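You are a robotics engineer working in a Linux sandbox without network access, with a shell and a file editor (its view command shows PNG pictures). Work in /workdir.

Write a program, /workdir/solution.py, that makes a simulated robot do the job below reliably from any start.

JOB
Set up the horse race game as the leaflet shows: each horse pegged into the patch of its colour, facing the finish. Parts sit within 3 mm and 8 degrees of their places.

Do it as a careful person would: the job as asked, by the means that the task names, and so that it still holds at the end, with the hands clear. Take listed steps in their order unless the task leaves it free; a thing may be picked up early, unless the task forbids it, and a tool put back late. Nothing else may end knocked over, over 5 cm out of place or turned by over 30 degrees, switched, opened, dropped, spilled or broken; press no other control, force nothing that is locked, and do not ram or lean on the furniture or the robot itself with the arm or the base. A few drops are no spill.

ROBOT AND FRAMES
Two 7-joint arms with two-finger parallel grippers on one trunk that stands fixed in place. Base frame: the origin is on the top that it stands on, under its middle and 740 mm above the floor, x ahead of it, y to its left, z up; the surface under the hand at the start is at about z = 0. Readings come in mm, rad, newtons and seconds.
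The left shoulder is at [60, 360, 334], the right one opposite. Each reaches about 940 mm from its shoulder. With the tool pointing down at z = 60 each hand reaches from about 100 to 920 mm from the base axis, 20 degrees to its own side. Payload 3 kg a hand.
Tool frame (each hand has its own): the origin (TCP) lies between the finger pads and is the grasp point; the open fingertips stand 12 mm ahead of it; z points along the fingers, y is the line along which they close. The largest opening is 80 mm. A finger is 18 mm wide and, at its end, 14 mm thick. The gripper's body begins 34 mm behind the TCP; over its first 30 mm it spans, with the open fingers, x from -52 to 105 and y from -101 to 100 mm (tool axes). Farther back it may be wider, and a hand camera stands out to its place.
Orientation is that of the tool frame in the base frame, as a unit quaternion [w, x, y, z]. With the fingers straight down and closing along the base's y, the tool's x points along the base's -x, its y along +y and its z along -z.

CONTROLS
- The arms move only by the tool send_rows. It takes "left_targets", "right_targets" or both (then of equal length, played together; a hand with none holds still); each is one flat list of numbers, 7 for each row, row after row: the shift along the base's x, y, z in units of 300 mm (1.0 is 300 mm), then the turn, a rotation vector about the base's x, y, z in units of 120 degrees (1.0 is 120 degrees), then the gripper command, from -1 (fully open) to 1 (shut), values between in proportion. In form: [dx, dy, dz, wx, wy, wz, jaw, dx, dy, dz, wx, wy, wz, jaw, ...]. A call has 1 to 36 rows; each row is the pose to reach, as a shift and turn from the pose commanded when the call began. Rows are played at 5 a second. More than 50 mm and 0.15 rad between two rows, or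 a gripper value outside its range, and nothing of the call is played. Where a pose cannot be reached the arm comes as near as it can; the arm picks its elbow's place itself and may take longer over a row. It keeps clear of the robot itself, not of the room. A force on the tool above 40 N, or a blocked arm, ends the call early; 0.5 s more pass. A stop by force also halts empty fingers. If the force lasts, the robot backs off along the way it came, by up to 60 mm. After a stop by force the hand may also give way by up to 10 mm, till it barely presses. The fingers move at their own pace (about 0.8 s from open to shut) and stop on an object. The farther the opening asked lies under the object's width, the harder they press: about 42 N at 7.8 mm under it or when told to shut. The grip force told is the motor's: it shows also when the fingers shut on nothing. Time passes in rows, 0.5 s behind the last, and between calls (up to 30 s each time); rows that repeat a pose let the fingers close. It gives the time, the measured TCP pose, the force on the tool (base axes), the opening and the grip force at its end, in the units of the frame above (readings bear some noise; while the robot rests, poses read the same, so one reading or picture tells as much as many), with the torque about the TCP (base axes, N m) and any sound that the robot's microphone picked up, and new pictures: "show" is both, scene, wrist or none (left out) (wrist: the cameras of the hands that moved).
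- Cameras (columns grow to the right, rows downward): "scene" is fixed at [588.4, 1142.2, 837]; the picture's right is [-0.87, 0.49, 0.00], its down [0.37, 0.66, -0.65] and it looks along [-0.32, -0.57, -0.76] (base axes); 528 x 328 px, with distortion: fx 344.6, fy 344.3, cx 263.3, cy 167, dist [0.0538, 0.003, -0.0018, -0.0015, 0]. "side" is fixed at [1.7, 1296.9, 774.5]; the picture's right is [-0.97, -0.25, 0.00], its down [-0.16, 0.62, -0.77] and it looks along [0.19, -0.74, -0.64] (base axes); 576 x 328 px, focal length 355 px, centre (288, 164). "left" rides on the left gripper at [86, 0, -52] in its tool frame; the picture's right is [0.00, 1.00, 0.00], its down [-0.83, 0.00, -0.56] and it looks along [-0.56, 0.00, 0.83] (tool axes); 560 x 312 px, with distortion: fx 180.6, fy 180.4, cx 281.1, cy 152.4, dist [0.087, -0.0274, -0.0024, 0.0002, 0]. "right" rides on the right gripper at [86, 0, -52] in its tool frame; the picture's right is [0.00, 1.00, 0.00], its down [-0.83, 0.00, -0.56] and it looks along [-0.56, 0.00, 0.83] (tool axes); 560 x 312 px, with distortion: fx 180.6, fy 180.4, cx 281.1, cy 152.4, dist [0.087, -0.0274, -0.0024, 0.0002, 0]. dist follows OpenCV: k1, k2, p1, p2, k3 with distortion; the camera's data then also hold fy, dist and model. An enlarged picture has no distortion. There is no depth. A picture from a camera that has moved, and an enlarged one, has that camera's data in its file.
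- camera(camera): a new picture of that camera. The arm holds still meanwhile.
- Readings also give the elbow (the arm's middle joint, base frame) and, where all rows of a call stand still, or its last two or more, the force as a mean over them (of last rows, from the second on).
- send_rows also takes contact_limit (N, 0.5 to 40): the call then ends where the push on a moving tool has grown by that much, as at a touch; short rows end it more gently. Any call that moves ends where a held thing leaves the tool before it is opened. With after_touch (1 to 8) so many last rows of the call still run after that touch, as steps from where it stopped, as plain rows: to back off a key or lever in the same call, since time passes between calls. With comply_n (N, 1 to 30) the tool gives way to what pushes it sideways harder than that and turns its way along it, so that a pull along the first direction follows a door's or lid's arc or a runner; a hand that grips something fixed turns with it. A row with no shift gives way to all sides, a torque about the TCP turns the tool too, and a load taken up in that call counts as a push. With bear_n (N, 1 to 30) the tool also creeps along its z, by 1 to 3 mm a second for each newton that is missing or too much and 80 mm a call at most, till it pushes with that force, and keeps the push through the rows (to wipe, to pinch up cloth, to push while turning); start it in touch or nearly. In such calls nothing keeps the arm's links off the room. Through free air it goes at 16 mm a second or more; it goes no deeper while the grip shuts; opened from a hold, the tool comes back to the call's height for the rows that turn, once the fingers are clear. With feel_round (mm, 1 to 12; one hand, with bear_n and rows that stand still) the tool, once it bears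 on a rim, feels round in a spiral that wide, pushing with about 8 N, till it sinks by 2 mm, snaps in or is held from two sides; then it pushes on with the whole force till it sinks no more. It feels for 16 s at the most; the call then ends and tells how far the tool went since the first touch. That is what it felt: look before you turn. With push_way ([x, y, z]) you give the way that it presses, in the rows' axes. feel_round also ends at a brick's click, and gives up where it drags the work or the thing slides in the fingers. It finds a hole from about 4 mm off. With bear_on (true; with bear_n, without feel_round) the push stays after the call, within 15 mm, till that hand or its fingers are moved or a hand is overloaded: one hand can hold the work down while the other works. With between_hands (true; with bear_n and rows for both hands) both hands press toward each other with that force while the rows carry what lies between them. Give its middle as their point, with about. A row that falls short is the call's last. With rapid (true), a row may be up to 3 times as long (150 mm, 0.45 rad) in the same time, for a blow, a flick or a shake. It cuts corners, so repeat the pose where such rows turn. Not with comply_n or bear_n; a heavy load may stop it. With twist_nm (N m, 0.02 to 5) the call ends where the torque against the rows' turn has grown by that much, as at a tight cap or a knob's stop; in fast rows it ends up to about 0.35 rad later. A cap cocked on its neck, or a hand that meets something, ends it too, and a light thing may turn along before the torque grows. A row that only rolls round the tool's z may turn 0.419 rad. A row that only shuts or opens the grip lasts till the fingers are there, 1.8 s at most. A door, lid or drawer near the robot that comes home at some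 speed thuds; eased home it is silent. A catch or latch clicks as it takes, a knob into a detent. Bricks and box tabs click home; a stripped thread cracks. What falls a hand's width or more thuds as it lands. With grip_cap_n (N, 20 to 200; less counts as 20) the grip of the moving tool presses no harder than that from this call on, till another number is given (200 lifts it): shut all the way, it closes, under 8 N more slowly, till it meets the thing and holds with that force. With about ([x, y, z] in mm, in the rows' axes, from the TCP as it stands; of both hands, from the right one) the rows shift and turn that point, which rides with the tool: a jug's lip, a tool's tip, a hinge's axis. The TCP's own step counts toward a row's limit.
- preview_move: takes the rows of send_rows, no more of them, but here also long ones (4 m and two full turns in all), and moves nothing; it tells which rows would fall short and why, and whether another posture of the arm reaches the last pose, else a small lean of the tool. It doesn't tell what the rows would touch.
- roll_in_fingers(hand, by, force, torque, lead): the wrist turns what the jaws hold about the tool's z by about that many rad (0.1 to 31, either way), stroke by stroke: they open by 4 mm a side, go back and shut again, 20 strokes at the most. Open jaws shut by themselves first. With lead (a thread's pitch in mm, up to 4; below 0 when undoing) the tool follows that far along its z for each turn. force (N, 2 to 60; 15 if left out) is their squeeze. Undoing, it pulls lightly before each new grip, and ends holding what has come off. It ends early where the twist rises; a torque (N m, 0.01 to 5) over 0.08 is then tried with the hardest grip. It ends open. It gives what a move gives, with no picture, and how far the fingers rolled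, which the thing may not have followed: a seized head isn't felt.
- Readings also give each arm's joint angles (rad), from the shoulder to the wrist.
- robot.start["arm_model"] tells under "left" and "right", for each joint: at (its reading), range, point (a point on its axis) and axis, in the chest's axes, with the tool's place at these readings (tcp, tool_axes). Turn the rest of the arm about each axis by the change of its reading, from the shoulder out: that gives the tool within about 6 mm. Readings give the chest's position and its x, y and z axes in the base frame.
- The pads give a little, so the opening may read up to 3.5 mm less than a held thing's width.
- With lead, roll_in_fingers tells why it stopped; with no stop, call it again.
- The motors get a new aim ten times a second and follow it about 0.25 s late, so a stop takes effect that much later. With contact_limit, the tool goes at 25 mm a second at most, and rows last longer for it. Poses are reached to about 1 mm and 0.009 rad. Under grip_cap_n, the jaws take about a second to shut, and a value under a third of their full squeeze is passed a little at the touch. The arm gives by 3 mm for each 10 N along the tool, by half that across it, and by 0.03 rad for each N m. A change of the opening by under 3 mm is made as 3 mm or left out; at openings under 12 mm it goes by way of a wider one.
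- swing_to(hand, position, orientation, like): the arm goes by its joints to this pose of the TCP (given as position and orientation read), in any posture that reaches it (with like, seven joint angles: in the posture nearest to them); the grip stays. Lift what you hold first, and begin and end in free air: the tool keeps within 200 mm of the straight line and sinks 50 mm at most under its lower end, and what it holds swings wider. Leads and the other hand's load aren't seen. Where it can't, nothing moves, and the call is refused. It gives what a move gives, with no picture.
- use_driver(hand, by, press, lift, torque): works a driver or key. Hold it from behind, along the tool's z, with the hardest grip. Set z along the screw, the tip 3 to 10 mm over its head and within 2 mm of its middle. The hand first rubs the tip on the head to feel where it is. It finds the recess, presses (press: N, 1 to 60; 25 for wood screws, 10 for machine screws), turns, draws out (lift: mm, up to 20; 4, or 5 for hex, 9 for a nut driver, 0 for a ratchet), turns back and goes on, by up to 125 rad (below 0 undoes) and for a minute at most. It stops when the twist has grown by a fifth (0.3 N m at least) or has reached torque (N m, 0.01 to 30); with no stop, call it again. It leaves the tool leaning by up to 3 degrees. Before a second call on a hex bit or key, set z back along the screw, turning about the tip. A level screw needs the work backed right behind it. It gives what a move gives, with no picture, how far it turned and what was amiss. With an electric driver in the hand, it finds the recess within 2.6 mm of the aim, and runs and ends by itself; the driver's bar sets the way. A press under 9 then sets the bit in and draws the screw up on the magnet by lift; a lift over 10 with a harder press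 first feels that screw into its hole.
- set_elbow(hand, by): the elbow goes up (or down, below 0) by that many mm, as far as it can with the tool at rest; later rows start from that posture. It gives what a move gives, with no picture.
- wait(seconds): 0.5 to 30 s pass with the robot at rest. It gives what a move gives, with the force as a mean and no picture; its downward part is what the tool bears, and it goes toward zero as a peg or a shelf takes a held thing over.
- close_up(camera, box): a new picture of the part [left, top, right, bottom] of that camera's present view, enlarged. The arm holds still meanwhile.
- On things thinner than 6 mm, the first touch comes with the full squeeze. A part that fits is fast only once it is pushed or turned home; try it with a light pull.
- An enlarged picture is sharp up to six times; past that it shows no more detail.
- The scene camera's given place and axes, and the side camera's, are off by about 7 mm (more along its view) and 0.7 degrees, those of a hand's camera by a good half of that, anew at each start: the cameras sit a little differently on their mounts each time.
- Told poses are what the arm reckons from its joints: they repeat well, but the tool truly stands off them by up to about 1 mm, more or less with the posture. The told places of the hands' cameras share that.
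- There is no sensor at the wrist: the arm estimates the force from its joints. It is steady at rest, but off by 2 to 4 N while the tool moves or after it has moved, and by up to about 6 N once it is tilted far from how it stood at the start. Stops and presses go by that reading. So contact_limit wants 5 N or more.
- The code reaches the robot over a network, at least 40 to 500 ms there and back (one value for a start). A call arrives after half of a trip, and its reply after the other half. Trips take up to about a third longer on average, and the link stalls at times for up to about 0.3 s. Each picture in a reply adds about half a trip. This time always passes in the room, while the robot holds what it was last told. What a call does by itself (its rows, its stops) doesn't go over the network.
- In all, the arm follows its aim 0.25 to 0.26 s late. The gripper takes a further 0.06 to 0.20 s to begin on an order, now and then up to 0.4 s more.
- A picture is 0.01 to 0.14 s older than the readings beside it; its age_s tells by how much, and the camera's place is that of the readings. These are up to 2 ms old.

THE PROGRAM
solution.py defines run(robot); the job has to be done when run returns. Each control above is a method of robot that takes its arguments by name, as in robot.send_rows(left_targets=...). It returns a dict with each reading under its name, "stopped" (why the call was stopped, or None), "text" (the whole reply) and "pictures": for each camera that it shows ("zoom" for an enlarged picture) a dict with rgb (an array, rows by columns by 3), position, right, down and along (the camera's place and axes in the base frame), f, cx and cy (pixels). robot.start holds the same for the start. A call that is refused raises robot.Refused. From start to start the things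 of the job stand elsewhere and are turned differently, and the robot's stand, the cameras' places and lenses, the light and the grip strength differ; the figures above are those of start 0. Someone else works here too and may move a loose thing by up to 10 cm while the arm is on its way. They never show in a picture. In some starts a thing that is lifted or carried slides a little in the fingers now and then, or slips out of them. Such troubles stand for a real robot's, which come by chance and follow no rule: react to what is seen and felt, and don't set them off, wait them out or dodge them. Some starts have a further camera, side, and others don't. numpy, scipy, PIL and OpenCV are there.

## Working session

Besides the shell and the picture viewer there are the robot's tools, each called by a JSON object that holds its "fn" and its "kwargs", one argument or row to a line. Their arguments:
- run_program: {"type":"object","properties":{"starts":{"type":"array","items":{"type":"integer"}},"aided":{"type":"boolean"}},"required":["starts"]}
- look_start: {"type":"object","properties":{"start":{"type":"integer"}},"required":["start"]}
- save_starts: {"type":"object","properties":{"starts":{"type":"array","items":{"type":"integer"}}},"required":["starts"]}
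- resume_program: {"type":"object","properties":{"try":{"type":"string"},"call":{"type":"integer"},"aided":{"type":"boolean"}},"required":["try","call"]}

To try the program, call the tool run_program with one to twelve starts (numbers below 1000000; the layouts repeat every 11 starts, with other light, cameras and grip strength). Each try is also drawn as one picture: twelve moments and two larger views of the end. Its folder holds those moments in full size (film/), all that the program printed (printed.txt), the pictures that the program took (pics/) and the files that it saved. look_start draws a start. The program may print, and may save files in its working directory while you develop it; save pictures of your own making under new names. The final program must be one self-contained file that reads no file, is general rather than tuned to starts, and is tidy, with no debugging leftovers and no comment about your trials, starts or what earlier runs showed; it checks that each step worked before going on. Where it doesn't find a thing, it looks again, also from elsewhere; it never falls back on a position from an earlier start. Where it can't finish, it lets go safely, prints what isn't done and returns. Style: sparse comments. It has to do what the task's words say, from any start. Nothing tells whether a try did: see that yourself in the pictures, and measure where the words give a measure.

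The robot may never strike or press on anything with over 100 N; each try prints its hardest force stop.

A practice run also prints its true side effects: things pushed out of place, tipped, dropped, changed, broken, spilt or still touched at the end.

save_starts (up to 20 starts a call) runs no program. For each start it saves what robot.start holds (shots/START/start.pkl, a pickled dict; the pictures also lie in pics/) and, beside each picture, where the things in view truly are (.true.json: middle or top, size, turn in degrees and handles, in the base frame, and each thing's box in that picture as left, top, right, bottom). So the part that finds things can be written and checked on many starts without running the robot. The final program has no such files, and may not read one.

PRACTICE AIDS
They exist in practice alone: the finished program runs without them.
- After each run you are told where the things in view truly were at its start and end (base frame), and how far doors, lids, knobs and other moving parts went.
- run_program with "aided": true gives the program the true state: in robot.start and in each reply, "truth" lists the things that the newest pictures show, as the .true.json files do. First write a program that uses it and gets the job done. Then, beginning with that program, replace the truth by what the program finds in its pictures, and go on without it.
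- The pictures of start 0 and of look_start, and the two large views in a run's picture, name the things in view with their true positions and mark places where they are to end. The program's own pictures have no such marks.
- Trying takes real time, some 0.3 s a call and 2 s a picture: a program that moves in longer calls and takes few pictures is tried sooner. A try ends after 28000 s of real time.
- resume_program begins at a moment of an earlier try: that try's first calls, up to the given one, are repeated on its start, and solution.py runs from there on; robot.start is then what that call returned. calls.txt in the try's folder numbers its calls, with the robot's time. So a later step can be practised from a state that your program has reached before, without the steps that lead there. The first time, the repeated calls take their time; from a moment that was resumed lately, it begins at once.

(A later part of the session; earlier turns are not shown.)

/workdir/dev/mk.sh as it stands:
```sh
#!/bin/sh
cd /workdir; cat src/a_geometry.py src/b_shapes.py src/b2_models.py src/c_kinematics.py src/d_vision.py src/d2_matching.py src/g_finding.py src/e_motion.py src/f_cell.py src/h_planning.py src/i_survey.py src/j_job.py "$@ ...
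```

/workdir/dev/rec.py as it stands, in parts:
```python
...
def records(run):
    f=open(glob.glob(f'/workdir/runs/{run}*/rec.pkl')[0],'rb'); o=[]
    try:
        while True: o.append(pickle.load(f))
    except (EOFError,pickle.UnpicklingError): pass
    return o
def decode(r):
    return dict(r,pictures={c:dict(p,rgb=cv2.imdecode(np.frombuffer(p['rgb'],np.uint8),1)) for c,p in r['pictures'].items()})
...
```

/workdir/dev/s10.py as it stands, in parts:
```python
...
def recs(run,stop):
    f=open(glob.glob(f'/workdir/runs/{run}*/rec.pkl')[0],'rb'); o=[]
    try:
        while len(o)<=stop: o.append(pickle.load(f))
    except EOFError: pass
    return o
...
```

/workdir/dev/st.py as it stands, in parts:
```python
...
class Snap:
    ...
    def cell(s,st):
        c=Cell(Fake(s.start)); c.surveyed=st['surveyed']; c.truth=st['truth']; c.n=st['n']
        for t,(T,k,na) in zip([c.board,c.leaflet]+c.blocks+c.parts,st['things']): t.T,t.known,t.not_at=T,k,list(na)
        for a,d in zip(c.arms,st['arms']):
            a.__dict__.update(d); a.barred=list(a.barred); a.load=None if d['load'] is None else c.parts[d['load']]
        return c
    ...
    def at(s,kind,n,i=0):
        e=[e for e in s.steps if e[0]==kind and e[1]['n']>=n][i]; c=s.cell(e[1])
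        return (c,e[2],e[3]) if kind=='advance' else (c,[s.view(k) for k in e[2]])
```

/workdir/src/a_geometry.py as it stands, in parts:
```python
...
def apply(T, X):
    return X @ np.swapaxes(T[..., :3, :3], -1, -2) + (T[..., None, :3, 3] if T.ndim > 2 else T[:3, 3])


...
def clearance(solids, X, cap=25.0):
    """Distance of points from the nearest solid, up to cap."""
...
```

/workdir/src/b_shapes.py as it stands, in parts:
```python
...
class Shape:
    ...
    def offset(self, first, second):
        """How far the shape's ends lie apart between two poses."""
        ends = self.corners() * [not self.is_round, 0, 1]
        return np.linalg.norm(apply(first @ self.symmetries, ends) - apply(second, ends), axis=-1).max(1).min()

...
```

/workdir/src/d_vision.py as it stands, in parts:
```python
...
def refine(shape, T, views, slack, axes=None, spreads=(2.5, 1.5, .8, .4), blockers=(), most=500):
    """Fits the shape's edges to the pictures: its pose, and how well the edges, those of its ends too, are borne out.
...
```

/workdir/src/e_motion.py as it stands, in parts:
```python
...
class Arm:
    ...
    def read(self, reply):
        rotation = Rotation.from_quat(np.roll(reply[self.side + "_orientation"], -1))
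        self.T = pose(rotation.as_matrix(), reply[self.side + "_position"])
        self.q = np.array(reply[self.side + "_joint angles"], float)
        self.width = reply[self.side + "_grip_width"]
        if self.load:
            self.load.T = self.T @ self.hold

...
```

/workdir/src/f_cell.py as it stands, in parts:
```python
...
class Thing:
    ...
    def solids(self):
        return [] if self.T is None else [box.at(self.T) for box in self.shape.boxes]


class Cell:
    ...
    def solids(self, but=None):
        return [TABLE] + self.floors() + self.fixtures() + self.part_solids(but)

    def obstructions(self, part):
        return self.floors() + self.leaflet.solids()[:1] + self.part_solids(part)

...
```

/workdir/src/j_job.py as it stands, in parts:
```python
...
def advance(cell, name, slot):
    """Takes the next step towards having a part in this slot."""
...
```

```bash
cd /workdir; cat dev/s1.py; python3 dev/s1.py 026 | tail -30; cat > dev/t1.py <<'E'
exec(open('/workdir/dev/st.py').read())
for s in range(220,231):
    S=Snap(f'026_start{s}'); c,name,slot=S.at('advance',0)
    print(s,[(p.name[:5],round(float(clearance(c.board.solids(),p.centre,300)))) for p in c.parts if p.T is not None and clearance(c.board.solids(),p.centre,300)<90])
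E
sh dev/mk.sh dev/wrap.py; cat dev/rec.py | head -20; python3 dev/t1.py
```

```text
import glob,re,sys,collections
S=collections.defaultdict(lambda:[0,0,0,0])
for f in sorted(sum([glob.glob(f'/workdir/runs/{r}_*/log.txt') for r in sys.argv[1:]],[])):
    key=None
    for l in open(f):
        m=re.search(r' plan (.*?) \[',l)
        if m:
            st=re.findall(r'\[[lr] c[\d.]+ tilt(\d+) roll(-?\d+) at\[(.*?)\] w\d+\+\d+( HINGE)?',l)
            if st:
                t,r,at,h=st[-1]; x=abs(float(at.split()[0])); n=m.group(1).split()[-1]
                key=(n,'end' if n=='fence' and x>40 else 'mid',h,'roll' if abs(int(r))>2 else '')
        if 'INSERT' in l and key: S[key][0 if 'True' in l else 1]+=1; last=key
        if ' seat ' in l and key and 'last' in dir() and last: S[last][2 if 'True True' in l else 3]+=1; last=None
for k in sorted(S): print(k,S[k])
('beam', 'mid', '', '') [11, 1, 11, 0]
('cup', 'mid', '', '') [11, 1, 11, 0]
('fence', 'end', '', '') [11, 2, 11, 0]
('fence', 'end', '', 'roll') [4, 14, 4, 0]
('fence', 'end', ' HINGE', '') [4, 1, 3, 1]
('fence', 'mid', '', '') [18, 2, 15, 3]
('fence', 'mid', '', 'roll') [9, 4, 9, 0]
('horse', 'mid', '', '') [66, 3, 66, 0]
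('post', 'mid', '', '') [21, 1, 22, 0]
import sys,glob,json,time,pickle,os
ORDER='a_geometry b_shapes b2_models c_kinematics d_vision d2_matching g_finding e_motion f_cell h_planning i_survey j_job'.split()
LIBS=ORDER
exec(open('/workdir/dev/lib.py').read())
def records(run):
    f=open(glob.glob(f'/workdir/runs/{run}*/rec.pkl')[0],'rb'); o=[]
    try:
        while True: o.append(pickle.load(f))
    except (EOFError,pickle.UnpicklingError): pass
    return o
def decode(r):
    return dict(r,pictures={c:dict(p,rgb=cv2.imdecode(np.frombuffer(p['rgb'],np.uint8),1)) for c,p in r['pictures'].items()})
class Fake:
    Refused=Exception
    def __init__(s,start): s.start=start
220 [('orang', 41), ('fence', 66), ('fence', 84), ('post', 89), ('post', 49)]
221 [('red h', 7), ('purpl', 71), ('post', 69)]
222 [('orang', 43), ('post', 70)]
223 [('blue ', 53), ('orang', 84), ('post', 70)]
224 [('yello', 74), ('cup', 50), ('post', 64)]
225 [('yello', 63), ('fence', 24), ('post', 65)]
226 [('orang', 48), ('post', 62)]
227 [('yello', 64), ('black', 87), ('orang', 78), ('purpl', 65), ('fence', 84), ('fence', 88), ('post', 65)]
228 [('red h', 71), ('purpl', 67), ('fence', 86), ('cup', 51), ('post', 66)]
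229 [('red h', 54), ('orang', 64), ('post', 56)]
230 [('yello', 51), ('orang', 79), ('post', 55)]
```

```bash
cd /workdir; python3 dev/s1.py 027; grep -h -B1 INSERT runs/027_*/log.txt | grep -c rows; grep -h INSERT runs/027_*/log.txt | wc -l;  grep -h -A0 "INSERT" runs/027_*/log.txt | awk '{print $5,$6}' | sort | uniq -c | sort -k2,2 -k3,3n | awk '{printf "%s:%s×%s  ",$2,$3,$1}'
```

```text
('beam', 'mid', '', '') [17, 1, 8, 10]
('cup', 'mid', '', '') [10, 1, 9, 1]
('fence', 'end', '', '') [8, 4, 7, 1]
('fence', 'end', '', 'roll') [3, 0, 3, 0]
('fence', 'end', ' HINGE', '') [3, 0, 3, 0]
('fence', 'mid', '', '') [15, 0, 14, 1]
('fence', 'mid', '', 'roll') [10, 12, 10, 0]
('horse', 'mid', '', '') [61, 8, 61, 1]
('post', 'mid', '', '') [21, 1, 21, 0]
14
175
:×174  False:-4.8×1  False:-4.7×1  False:-4.5×1  False:-4.3×1  False:-4.0×1  False:-3.7×1  False:-3.6×1  False:-3.2×1  False:-2.5×1  False:-1.7×1  False:-1.5×1  False:0.5×1  False:2.1×1  False:4.2×1  False:4.3×1  False:7.6×1  False:8.0×1  False:9.7×1  False:13.6×1  False:13.7×1  False:13.8×2  False:18.5×1  False:18.9×1  False:19.1×1  False:19.2×1  False:19.6×1  True:-4.5×1  True:-4.1×1  True:-3.9×2  True:-3.7×1  True:-3.5×2  True:-3.4×1  True:-2.5×1  True:-2.4×1  True:-2.3×1  True:-2.2×1  True:-1.9×1  True:-1.8×1  True:-1.5×1  True:-1.4×1  True:-1.3×1  True:-1.2×2  True:-1.1×1  True:-1.0×3  True:-0.8×1  True:-0.7×2  True:-0.6×2  True:-0.5×5  True:-0.4×6  True:-0.3×5  True:-0.2×6  True:-0.1×8  True:0.0×1  True:-0.0×7  True:0.1×8  True:0.2×11  True:0.3×7  True:0.4×3  True:0.5×8  True:0.6×10  True:0.7×5  True:0.8×3  True:0.9×5  True:1.0×2  True:1.1×2  True:1.2×2  True:1.7×2  True:2.0×1  True:2.1×1  True:2.3×1  True:2.8×1  True:2.9×1  True:3.0×1  True:3.1×1  True:3.6×1  True:3.8×2  True:4.0×2  True:4.3×1  True:7.0×1  
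```

```bash
cd /workdir; for d in runs/027_*; do awk -v d=${d##*start} '/ plan /{p=$0} /INSERT False/{n=split(p,a,"["); print d, $1, $5,$6, substr(p,23,14), a[n-1] a[n]}' $d/log.txt; done | cut -c1-150
```

```text
330 174 False -4.8  blue horse [3 l c0.4 tilt15 roll-1 at 0.  0. 21.] w62+7]
331 185 False 18.9  blue horse [3 l c1.4 tilt15 roll-0 at-1. -0. 22.] w11+7]
332 341 False 0.5  fence [ 358.9 l c3.0 tilt15 roll4 at26.  0. 30.] w8+7]
332 349 False -1.7  fence [456.6  l c1.8 tilt7 roll4 at25.  0. 30.] w8+7]
332 358 False -4.3  fence [455.3  l c1.4 tilt4 roll4 at24.  0. 34.] w8+7]
332 367 False -2.5  fence [455.6  l c1.6 tilt5 roll4 at24. -0. 32.] w8+7]
332 380 False -1.5  fence [454.8  l c1.6 tilt7 roll4 at24.  0. 32.] w8+7]
332 411 False 8.0  fence [ 315.3 l c1.3 tilt0 roll-0 at48.  0. 31.] w10+7]
332 575 False 19.1  post [418.9 - l c0.0 tilt0 roll0 at-0.  0. 57.] w15+7]
334 391 False 4.3  fence [188.6  l c7.9 tilt60 roll-8 at23.  0. 25.] w9+7]
334 395 False 4.2  fence [188.6  l c7.9 tilt60 roll-8 at23.  0. 25.] w9+7]
335 240 False -3.2  red horse [ 8 l c1.0 tilt34 roll0 at-8.  1. 22.] w13+7]
335 622 False 2.1  fence [396.9  r c8.0 tilt60 roll0 at56. -0. 30.] w10+7]
336 373 False 18.5  fence [ 71.2  l c5.7 tilt45 roll-0 at51.  0. 22.] w11+7]
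338 143 False 13.8  yellow horse  r c0.5 tilt30 roll0 at-0.  2. 26.] w62+7]
338 146 False 13.6  yellow horse  r c0.5 tilt30 roll0 at-0.  2. 26.] w62+7]
338 149 False 13.7  yellow horse  r c0.5 tilt30 roll0 at-0.  2. 26.] w62+7]
338 156 False 13.8  yellow horse  r c4.0 tilt30 roll0 at-0.  2. 26.] w62+7]
339 166 False 9.7  red horse [15 l c2.7 tilt45 roll-0 at 3.  0. 25.] w11+7]
339 373 False -4.0  fence [359.6  l c1.9 tilt8 roll4 at24.  0. 34.] w8+7]
339 381 False -3.7  fence [464.3  l c1.8 tilt4 roll3 at24.  0. 34.] w8+7]
339 390 False -4.5  fence [464.7  l c2.3 tilt6 roll4 at23. -0. 32.] w8+7]
339 395 False -4.7  fence [464.7  l c2.3 tilt6 roll4 at23. -0. 32.] w8+7]
339 404 False -3.6  fence [464.5  l c3.0 tilt12 roll8 at23. -0. 29.] w8+7]
339 459 False 19.2  fence [225.   l c1.1 tilt45 roll-0 at48.  0. 25.] w11+7]
339 538 False 19.6  cup [118.4 22 r c0.6 tilt30 roll0 at-0.  0. 31.] w26+7]
340 575 False 7.6  beam [ 277.2  r c0.4 tilt15 roll0 at54.  0. 18.] w17+7]
```

```bash
cd /workdir; awk '$1>=330 && $1<=392' runs/027_start332/log.txt | cut -c1-200
```

```text
 330  594.5  182    closed True 7.2 8
 332  595.8  182     gauge 0.61 0.58 0.57 0.59 0.57 0.60 0.57 0.59 n8 0.61  [ 0.6 -0.1  0.4] [-0.3  0.2  0.2] tilt 0.5 | true [ 1.1 -0.3  0.1] yaw -94.0 tilt 1
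 332  595.8  182  plan fence [ 358.9 -102.7   89.9] 3.0 [l c3.0 tilt15 roll4 at[26.  0. 30.] w8+7]
 332  595.8  182   place
 336  600.6  183     gauge 0.65 0.66 0.65 0.66 0.65 0.66 0.66 0.66 n8 0.66  [ 0.5 -0.   0.5] [-0.1  0.3 -0.1] tilt 3.9 | true [ 0.9 -0.6  0.7] yaw -90.0 tilt 4
 336  600.6  183     fit aim board 0.55 [-0.5 -0.3 -0.1  0.  -0.1 -0. ] yaw -90.2 tilt 0.1 | true [2.  0.7 0.5] yaw -90.0 tilt 0
 338  604.1  184     gauge 0.59 0.62 0.53 0.62 0.56 0.62 0.62 0.62 n8 0.62  [0.6 0.  0.5] [-0.2  0.4 -0. ] tilt 3.8 | true [0.9 0.2 0.4] yaw -90.0 tilt 4
 338  604.1  184     fit aim board 0.59 [-0.1 -0.2 -0.1  0.  -0.1 -0.1] yaw -90.3 tilt 0.1 | true [2.1 0.9 0.5] yaw -90.0 tilt 0
 339  606.5  184    rows l 7 [454.4 257.7  59.8] F [-0.9  0.8  0.1] w 7.2  the force on the tool changed by as much as was a
 340  611.7  184    rows l 2 [456.1 258.4  51. ] F [-2.2 -2.2  1.4] w 7.5  it sank and bears again, or is held from two side
 341  611.7  184     gauge 0.54 0.38 0.39 0.46 0.60 0.58 0.61 n7 0.61 SLID [ 4.6  0.1 -2.7] [-0.1  9.  -0. ] tilt 9.1 | true [-0.1 -1.6 -3. ] yaw -90.0 tilt 1
 341  611.7  184    INSERT False 0.5 [1.9 0.7 0.3]
 342  613.6  184  plan fence [456.6 285.6  94.9] 1.8 [l c1.8 tilt7 roll4 at[25.  0. 30.] w8+7]
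 342  613.6  184   place
 345  615.7  185     gauge 0.60 0.72 0.71 0.71 0.56 0.63 0.61 0.62 n8 0.72 SLID [-0.8 -0.2  4.2] [ 0.1 -0.4  0.2] tilt 3.8 | true [-0.  -1.4  0.8] yaw -91.0 tilt 9
 345  615.7  185     fit aim board 0.55 [ 0.5  0.1  0.2 -0.  -0.1  0.2] yaw -90.1 tilt 0.1 | true [1.6 0.7 0.2] yaw -90.0 tilt 0
 347  619.0  185     gauge 0.73 0.73 0.73 0.73 0.73 0.73 0.64 0.72 n8 0.73  [ 0.2  0.1 -0.1] [ 0.1  0.1 -0.1] tilt 4.1 | true [-0.2 -1.9  1.4] yaw -91.0 tilt 9
 347  619.0  186     fit aim board 0.58 [ 0.   0.2 -0.2  0.  -0.1 -0. ] yaw -90.1 tilt 0.1 | true [1.6 0.6 0.6] yaw -90.0 tilt 0
 349  621.9  186     gauge 0.50 0.39 0.40 0.38 0.58 0.63 0.55 n7 0.63 SLID [ 3.7  0.1 -2.8] [-0.1  6.2 -0.1] tilt 8.0 | true [ 0.3 -2.   1.3] yaw -90.0 tilt 4
 349  621.9  186    INSERT False -1.7 [ 0.6  0.1 -2.8]
 350  624.0  186  plan fence [455.3 286.5  93.7] 1.4 [l c1.4 tilt4 roll4 at[24.  0. 34.] w8+7]
 350  624.0  186   place
 353  626.1  187     gauge 0.61 0.63 0.63 0.64 0.63 0.63 0.63 0.64 n8 0.64  [-0.3  0.1  0.3] [-0.2 -0.1  0.1] tilt 4.2 | true [ 0.6 -2.   2. ] yaw -90.0 tilt 8
 353  626.1  187     fit aim board 0.54 [-0.2 -0.5 -0.1 -0.  -0.2 -0.1] yaw -90.2 tilt 0.2 | true [1.9 1.1 0.5] yaw -90.0 tilt 0
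 355  629.6  187     gauge 0.65 0.67 0.67 0.67 0.67 0.67 0.67 0.67 n8 0.67  [-0.1  0.1  0. ] [ 0.   0.1 -0.1] tilt 3.9 | true [ 0.3 -2.2  1.6] yaw -91.0 tilt 8
 355  629.6  187     fit aim board 0.57 [ 0.4  0.4 -0.2 -0.  -0.1  0. ] yaw -90.2 tilt 0.1 | true [1.5 0.7 0.6] yaw -90.0 tilt 0
 356  632.3  187    rows l 7 [454.8 258.8  59. ] F [-0.3  0.7  0.1] w 7.2  the force on the tool changed by as much as was a
 357  635.1  187    rows l 2 [454.4 259.   50.4] F [-0.9  2.8  2.6] w 7.2  it sank and bears again, or is held from two side
 358  635.1  188     gauge 0.45 0.34 0.32 0.37 0.60 0.52 0.49 n7 0.60 SLID [ 1.5  0.2 -2.9] [ 0.2  3.1 -0.2] tilt 4.9 | true [-0.  -0.3  2.3] yaw -90.0 tilt 3
 358  635.1  188    INSERT False -4.3 [ 0.7  0.  -4.5]
 359  637.1  188  plan fence [455.6 284.1  93.8] 1.6 [l c1.6 tilt5 roll4 at[24. -0. 32.] w8+7]
 359  637.1  188   place
 362  638.8  189     gauge 0.66 0.67 0.67 0.67 0.67 0.67 0.67 0.67 n8 0.67  [-0.  -0.3 -0.2] [0.  0.1 0.3] tilt 4.1 | true [ 0.6 -0.2  2.2] yaw -90.0 tilt 5
 362  638.8  189     fit aim board 0.54 [-0.2 -1.1  0.2 -0.2 -0.1  0.1] yaw -90.1 tilt 0.2 | true [1.7 1.8 0.3] yaw -90.0 tilt 0
 364  642.3  189     gauge 0.64 0.66 0.66 0.66 0.66 0.66 0.67 0.67 n8 0.67  [ 0.1 -0.1 -0.3] [-0.   0.2  0.1] tilt 4.1 | true [ 0.3 -0.2  2.9] yaw -90.0 tilt 5
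 364  642.3  189     fit aim board 0.55 [ 0.2  0.9  0.  -0.1 -0.1 -0.1] yaw -90.2 tilt 0.1 | true [1.6 0.9 0.4] yaw -90.0 tilt 0
 365  644.8  189    rows l 7 [454.1 258.9  62.8] F [-1.4 -0.9  0.9] w 7.2  the force on the tool changed by as much as was a
 366  652.6  189    rows l 2 [453.7 260.5  50.4] F [ 0.4 -0.5  0.4] w 7.2  it sank and bears again, or is held from two side
 367  652.6  190     gauge 0.49 0.28 0.39 0.40 0.64 0.65 0.59 n7 0.65 SLID [ 2.   0.1 -3.1] [0.1 6.2 0.3] tilt 7.7 | true [-0.4 -0.8  0.7] yaw -90.0 tilt 4
 367  652.6  190    INSERT False -2.5 [-0.2  1.6 -2.7]
 368  654.6  190  plan fence [455.3 285.4  93.9] 2.0 [l c2.0 tilt10 roll4 at[23. -0. 32.] w8+7]
 368  654.6  190   place
 371  656.4  191     gauge 0.60 0.67 0.54 0.67 0.54 0.63 0.63 0.67 n8 0.67 SLID [-1.3 -0.3  1.7] [ 0.2 -3.7  0.2] tilt 5.2 | true [0.1 0.1 2.1] yaw -91.0 tilt 7
 371  656.4  191     fit aim board 0.56 [-0.1  0.3 -0.1 -0.  -0.1  0.1] yaw -90.1 tilt 0.1 | true [1.7 0.6 0.5] yaw -90.0 tilt 0
 372  658.5  191  plan fence [454.8 282.   89.9] 1.6 [l c1.6 tilt7 roll4 at[24.  0. 32.] w8+7]
 372  658.5  191   place
 375  660.3  192     gauge 0.68 0.68 0.68 0.68 0.68 0.68 0.68 0.68 n8 0.68  [ 0.1 -0.2 -0.1] [ 0.1 -0.   0. ] tilt 3.8 | true [ 0.7 -0.3  2.9] yaw -90.0 tilt 4
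 375  660.3  192     fit aim board 0.55 [-0.4 -0.2 -0.1 -0.  -0.1 -0. ] yaw -90.1 tilt 0.1 | true [2.1 0.8 0.6] yaw -90.0 tilt 0
 377  663.7  192     gauge 0.65 0.65 0.65 0.65 0.65 0.65 0.70 0.70 n8 0.70  [ 0.3 -0.1 -0.4] [ 0.3  0.2 -0.2] tilt 4.1 | true [ 0.2 -0.4  2.1] yaw -90.0 tilt 4
 377  663.7  192     fit aim board 0.54 [ 0.1  0.3  0.2 -0.1 -0.1 -0. ] yaw -90.1 tilt 0.1 | true [2.  0.5 0.2] yaw -90.0 tilt 0
 378  666.4  192    rows l 7 [454.4 259.4  62.5] F [-1.   1.3  0.1] w 7.2  the force on the tool changed by as much as was a
 379  672.9  192    rows l 2 [454.6 259.5  50.7] F [-1.7 -0.9  1.4] w 7.2  it sank and bears again, or is held from two side
 380  672.9  193     gauge 0.49 0.37 0.43 0.50 0.60 0.63 0.55 n7 0.63 SLID [ 2.4 -0.  -3.1] [ 0.4  6.1 -0.4] tilt 7.4 | true [-0.1 -0.9  0.1] yaw -90.0 tilt 2
 380  672.9  193    INSERT False -1.5 [ 1.2  0.1 -1.9]
 381  674.8  193  plan fence [455.9 285.7  93.8] 2.4 [l c2.4 tilt12 roll5 at[23. -0. 31.] w8+7]
 381  674.8  193   place
 384  677.5  193     gauge 0.60 0.63 0.56 0.64 0.61 0.63 0.62 0.64 n8 0.64  [-0.1 -0.2  0.1] [-0.  -0.   0.1] tilt 3.9 | true [ 0.5 -0.6  0.8] yaw -91.0 tilt 7
 384  677.5  194     fit aim board 0.55 [ 0.2 -1.2  0.2 -0.1 -0.1 -0.1] yaw -90.2 tilt 0.1 | true [1.9 0.7 0.3] yaw -90.0 tilt 0
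 386  681.0  194     gauge 0.61 0.63 0.63 0.63 0.53 0.64 0.64 0.63 n8 0.64  [-0.  -0.3 -0.1] [0.3 0.1 0.1] tilt 4.0 | true [ 0.1 -1.5  0.1] yaw -91.0 tilt 7
 386  681.0  194     fit aim board 0.51 [ 0.3  0.   0.1 -0.1 -0.1  0. ] yaw -90.2 tilt 0.1 | true [1.6 0.7 0.3] yaw -90.0 tilt 0
 387  683.1  194    rows l 7 [454.3 258.9  67.3] F [-0.8  0.5  1.4] w 7.2  the force on the tool changed by as much as was a
 388  687.7  194    rows l 2 [454.  259.   50.7] F [-1.2  1.4  1.3] w 7.2  it sank and bears again, or is held from two side
 389  687.7  194     gauge 0.64 0.35 0.40 0.56 0.66 0.58 0.53 n7 0.66  [ 0.2  0.  -0.6] [-0.2  0.4 -0.1] tilt 4.4 | true [0.4 0.1 1.6] yaw -90.0 tilt 4
 389  687.7  194    INSERT True -0.4 [ 0.  -0.4 -2.3]
 392  690.7  195     seat fence True True 0.67 0.57 0.67 0.62 | true [1.3 1.  0.4] yaw -90.0 tilt 0
 392  690.7  195 ===  fence [ 24. 122.   0.]
 392  690.7  196  plan fence [ 315.4 -101.5   30. ] 3.5 [l c0.1 tilt0 roll0 at[48.  0. 30.] w10+14] [l c1.3 tilt0 roll0 at[48.  0. 30.] w10+7]
 392  690.7  196   pick
```

```bash
cd /workdir; cat > dev/rp1.py <<'E'
exec(open('/workdir/dev/st.py').read())
class Replay:
    class Refused(Exception): pass
    def __init__(s,start,recs,n): s.start,s.recs,s.n,s.truth=start,recs,n,[]
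    def __getattr__(s,name):
        def f(**k):
            s.n+=1; nm,kk,r=s.recs[s.n]
            if nm!=name: raise LookupError('diverged')
            if isinstance(r,str): raise s.Refused(r)
            s.truth=r.get('truth') or s.truth
            return decode(r)
        return f
part_=int(sys.argv[1]); out=[]
g0=gauge
def gauge(arm,view,pressed=False):
    if not pressed: return g0(arm,view)
    c,p=arm.cell,arm.load; hold=arm.hold; bl=c.obstructions(p)
    seat=min(c.board.T@slot@p.shape.symmetries,key=lambda T:np.abs(T-p.T)[:3,:3].sum())
    Ts,ss=refine(p.shape,seat,[view],(2,2,1,.5,.5,1),seat,blockers=bl)
    sup=[]; r0=refine
    def r1(*a,**k): r=r0(*a,**k); sup.append(r[1]); return r
    globals()['refine']=r1; g0(arm,view,True); globals()['refine']=r0
    C=apply(seat,p.shape.centre); ts=[t for t in c.robot.truth if p.name.split()[-1] in t['name']]
    t=min(ts,key=lambda t:np.linalg.norm(C-t['centre'])) if ts else None
    print(run,c.robot.n,p.name.split()[-1],f'seat {ss:.2f} off {p.shape.offset(Ts,seat):.1f} | fast {sup[0]:.2f} best {max(sup):.2f} moved {p.shape.offset(hold,arm.hold):.1f}',t and f"| true {np.array(t['centre'])-C} tilt {t.get('tilt')}",flush=True)
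    raise LookupError('done')
for s in range(330+part_,341,2):
    run=f'027_start{s}'; S=Snap(run); recs=records(run)
    for e in S.steps:
        if e[0]=='advance' and any(a['load'] is not None for a in e[1]['arms']):
            nxt=[f[1]['n'] for f in S.steps if f[0]=='advance' and f[1]['n']>e[1]['n']]
            calls=recs[e[1]['n']+1:(nxt[0] if nxt else len(recs))+1]
            if not any(k.get('contact_limit')==6 for _,k,_ in calls): continue
            c=S.cell(e[1]); c.robot=Replay(S.start,recs,e[1]['n']); slot=e[3]
            for a in c.arms: a.is_gauged=True
            try: advance(c,e[2],slot)
            except (LookupError,Halt) as x:
                if str(x)!='done': print(run,e[1]['n'],'--',x)
E
cat dev/both.sh; (python3 dev/rp1.py 0 > /tmp/a0.txt 2>&1 & python3 dev/rp1.py 1 > /tmp/a1.txt 2>&1; wait); cat /tmp/a0.txt /tmp/a1.txt | grep -v -e '--' | awk '{sub("027_start","");print}' | sort -k3,3 -s | awk '$3=="fence" || $3=="beam" || $14>3 || $5<$12-.06' | cut -c1-120; grep -c -e '--' /tmp/a?.txt
```

```text
#!/bin/sh
export OMP_NUM_THREADS=1 OPENBLAS_NUM_THREADS=1 OPENCV_FOR_THREADS_NUM=1
(python3 $1 0 1 2 3 4 5 6 > /tmp/a.txt 2>&1 & python3 $1 7 8 9 10 11 19 30 > /tmp/b.txt 2>&1; wait; cat /tmp/a.txt /tmp/b.txt) | sed 's/np.float[0-9]*//g; s/array//g'
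330 976 beam seat 0.61 off 4.4 | fast 0.64 best 0.64 moved 1.7 | true [ 3.5 -0.5 -2.2] tilt 0
330 1032 beam seat 0.54 off 4.9 | fast 0.54 best 0.54 moved 2.0 | true [ 3.6 -0.5 -3.2] tilt 180
330 1099 beam seat 0.64 off 4.3 | fast 0.65 best 0.65 moved 0.6 | true [ 3.5 -0.2 -3.2] tilt 0
330 1164 beam seat 0.63 off 4.3 | fast 0.64 best 0.64 moved 1.5 | true [ 2.7 -0.3 -2.2] tilt 1
330 1201 beam seat 0.70 off 3.5 | fast 0.74 best 0.74 moved 0.4 | true [ 0.8 -0.8  2.8] tilt 3
330 1237 beam seat 0.73 off 3.3 | fast 0.77 best 0.77 moved 0.5 | true [1.4 0.7 3.8] tilt 3
330 1273 beam seat 0.72 off 3.2 | fast 0.76 best 0.76 moved 0.6 | true [ 0.3 -0.4  3.8] tilt 3
330 1309 beam seat 0.72 off 2.8 | fast 0.76 best 0.76 moved 0.6 | true [ 0.2 -0.6  3.8] tilt 2
330 1345 beam seat 0.73 off 2.9 | fast 0.76 best 0.76 moved 0.6 | true [ 0.9 -0.5  4.8] tilt 3
330 1377 beam seat 0.69 off 3.8 | fast 0.76 best 0.76 moved 0.6 | true [ 0.6 -0.7  0.8] tilt 2
332 619 beam seat 0.77 off 1.3 | fast 0.77 best 0.77 moved 0.2 | true [0.  0.6 0.4] tilt 0
334 554 beam seat 0.82 off 2.1 | fast 0.82 best 0.82 moved 0.3 | true [1.3 0.7 0.9] tilt 0
336 578 beam seat 0.80 off 1.9 | fast 0.81 best 0.81 moved 0.4 | true [-0.3 -1.2 -0.8] tilt 0
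338 561 beam seat 0.66 off 1.3 | fast 0.67 best 0.68 moved 1.1 | true [-0.4 -1.  -0.1] tilt 0
331 603 beam seat 0.82 off 2.0 | fast 0.82 best 0.82 moved 0.5 | true [1.5 0.5 0.7] tilt 0
333 624 beam seat 0.68 off 1.8 | fast 0.70 best 0.70 moved 1.0 | true [ 1.2 -0.5  0.1] tilt 0
335 731 beam seat 0.74 off 2.7 | fast 0.75 best 0.75 moved 1.0 | true [0.2 0.1 0.6] tilt 0
330 553 cup seat 0.53 off 2.2 | fast 0.59 best 0.64 moved 1.8 | true [-1.9 -2.6  1.8] tilt 5
340 446 cup seat 0.78 off 2.5 | fast 0.48 best 0.67 moved 4.4 | true [1.8 0.  0.7] tilt 3
330 329 fence seat 0.79 off 0.5 | fast 0.79 best 0.79 moved 0.2 | true [ 0.3 -0.3  0.8] tilt 0
330 392 fence seat 0.83 off 0.3 | fast 0.83 best 0.83 moved 0.4 | true [1.9 0.7 0.8] tilt 0
330 528 fence seat 0.69 off 0.7 | fast 0.63 best 0.69 moved 3.7 | true [ 1.2 -0.1  0.8] tilt 0
332 341 fence seat 0.58 off 1.3 | fast 0.54 best 0.61 moved 13.2 | true [1.7 1.4 0.4] tilt 1
332 349 fence seat 0.65 off 2.9 | fast 0.50 best 0.63 moved 9.8 | true [0.4 0.9 1.4] tilt 4
332 358 fence seat 0.61 off 2.5 | fast 0.45 best 0.60 moved 6.1 | true [0.2 1.1 0.4] tilt 3
332 367 fence seat 0.61 off 3.3 | fast 0.49 best 0.65 moved 9.0 | true [-0.7  2.2  0.4] tilt 4
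332 380 fence seat 0.62 off 1.4 | fast 0.49 best 0.63 moved 9.0 | true [0.8 0.7 0.4] tilt 2
332 389 fence seat 0.54 off 2.9 | fast 0.64 best 0.66 moved 0.9 | true [0.3 1.  0.4] tilt 4
332 481 fence seat 0.68 off 0.9 | fast 0.72 best 0.72 moved 0.5 | true [ 0.8 -0.9  0.4] tilt 0
332 516 fence seat 0.55 off 1.3 | fast 0.54 best 0.60 moved 0.8 | true [ 1.  -0.5  0.4] tilt 1
334 257 fence seat 0.58 off 0.6 | fast 0.58 best 0.60 moved 0.5 | true [-0.1 -0.7  0.9] tilt 0
334 325 fence seat 0.66 off 0.8 | fast 0.67 best 0.67 moved 0.3 | true [ 0.6 -0.2  0.9] tilt 1
334 400 fence seat 0.57 off 4.7 | fast 0.65 best 0.65 moved 0.4 | true [-3.5 -0.2  3.9] tilt 8
334 438 fence seat 0.27 off 3.8 | fast 0.74 best 0.74 moved 0.2 | true [12.2  2.2  6.9] tilt 4
336 324 fence seat 0.40 off 4.1 | fast 0.64 best 0.64 moved 0.4 | true [-1.4 -1.6  1.2] tilt 7
336 350 fence seat 0.61 off 2.2 | fast 0.70 best 0.70 moved 1.2 | true [-0.4  1.3 -0.8] tilt 5
336 427 fence seat 0.66 off 0.4 | fast 0.66 best 0.66 moved 0.6 | true [-0.  -0.8 -0.8] tilt 0
338 422 fence seat 0.51 off 3.4 | fast 0.65 best 0.69 moved 0.4 | true [-2.3 -0.3  2.9] tilt 7
338 462 fence seat 0.68 off 2.3 | fast 0.68 best 0.68 moved 1.2 | true [-0.6 -0.8  0.9] tilt 3
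338 481 fence seat 0.69 off 0.6 | fast 0.64 best 0.74 moved 4.4 | true [ 0.1  0.5 -0.1] tilt 0
340 315 fence seat 0.70 off 0.7 | fast 0.70 best 0.70 moved 0.3 | true [-0.5  0.1  0.7] tilt 0
340 340 fence seat 0.61 off 1.1 | fast 0.63 best 0.63 moved 1.1 | true [-0.8 -1.1  0.7] tilt 0
340 370 fence seat 0.64 off 0.6 | fast 0.64 best 0.67 moved 0.4 | true [-0.3  0.3  0.7] tilt 0
340 394 fence seat 0.59 off 0.8 | fast 0.60 best 0.60 moved 0.7 | true [-0.9 -1.3  0.7] tilt 0
331 350 fence seat 0.52 off 4.0 | fast 0.77 best 0.77 moved 0.3 | true [-2.5 -0.2  2.7] tilt 7
331 371 fence seat 0.44 off 4.3 | fast 0.75 best 0.75 moved 0.6 | true [-2.6 -0.4  3.7] tilt 8
331 458 fence seat 0.63 off 0.5 | fast 0.64 best 0.64 moved 0.3 | true [ 0.4 -0.1  0.7] tilt 0
333 490 fence seat 0.67 off 0.9 | fast 0.66 best 0.66 moved 0.5 | true [ 0.4 -1.3  0.1] tilt 0
333 516 fence seat 0.72 off 1.0 | fast 0.69 best 0.69 moved 0.7 | true [0.  1.  0.1] tilt 0
333 541 fence seat 0.72 off 0.7 | fast 0.72 best 0.75 moved 0.4 | true [-0.  -0.9  0.1] tilt 0
335 458 fence seat 0.51 off 4.1 | fast 0.65 best 0.65 moved 1.3 | true [-1.1  0.1  0.6] tilt 4
335 502 fence seat 0.30 off 3.5 | fast 0.65 best 0.65 moved 0.7 | true [-2.  -0.9  3.6] tilt 7
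335 585 fence seat 0.51 off 0.7 | fast 0.51 best 0.56 moved 0.7 | true [1.3 1.5 0.6] tilt 0
335 622 fence seat 0.58 off 3.3 | fast 0.61 best 0.71 moved 8.1 | true [ 0.  -2.9  5.6] tilt 6
335 631 fence seat 0.33 off 3.8 | fast 0.68 best 0.68 moved 0.5 | true [12.5  2.6  7.6] tilt 3
337 802 fence seat 0.71 off 0.6 | fast 0.71 best 0.71 moved 0.1 | true [ 0.6 -0.8  1. ] tilt 0
337 821 fence seat 0.73 off 0.8 | fast 0.74 best 0.76 moved 1.2 | true [ 0.6 -0.5  2. ] tilt 1
337 847 fence seat 0.64 off 2.7 | fast 0.76 best 0.76 moved 0.3 | true [ 2.4 -1.4  1. ] tilt 4
337 889 fence seat 0.19 off 1.0 | fast 0.66 best 0.66 moved 0.6 | true [11.6  2.   6. ] tilt 6
339 373 fence seat 0.71 off 2.3 | fast 0.52 best 0.64 moved 9.2 | true [-0.3 -0.5  1.4] tilt 4
339 381 fence seat 0.64 off 2.3 | fast 0.50 best 0.61 moved 10.0 | true [ 0.2 -0.7  1.4] tilt 3
339 390 fence seat 0.67 off 2.1 | fast 0.49 best 0.60 moved 5.6 | true [-0.4 -1.6  0.4] tilt 4
339 404 fence seat 0.55 off 2.8 | fast 0.53 best 0.69 moved 5.0 | true [-0.2  0.   1.4] tilt 5
339 417 fence seat 0.47 off 4.3 | fast 0.77 best 0.77 moved 0.4 | true [-1.5 -1.2  3.4] tilt 8
339 514 fence seat 0.66 off 2.4 | fast 0.70 best 0.70 moved 1.0 | true [ 1.5 -0.5  2.4] tilt 4
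330 174 horse seat 0.77 off 3.4 | fast 0.29 best 0.83 moved 9.4 | true [ 1.3 -0.4  3.2] tilt 3
338 161 horse seat 0.63 off 3.4 | fast 0.61 best 0.74 moved 4.0 | true [-1.3  0.1  1.2] tilt 5
335 240 horse seat 0.79 off 2.2 | fast 0.50 best 0.78 moved 5.7 | true [1.7 0.2 0.9] tilt 0
334 536 post seat 0.41 off 2.5 | fast 0.69 best 0.69 moved 1.9 | true [ 0.3 -2.9  0.9] tilt 3
/tmp/a0.txt:4
/tmp/a1.txt:5
```

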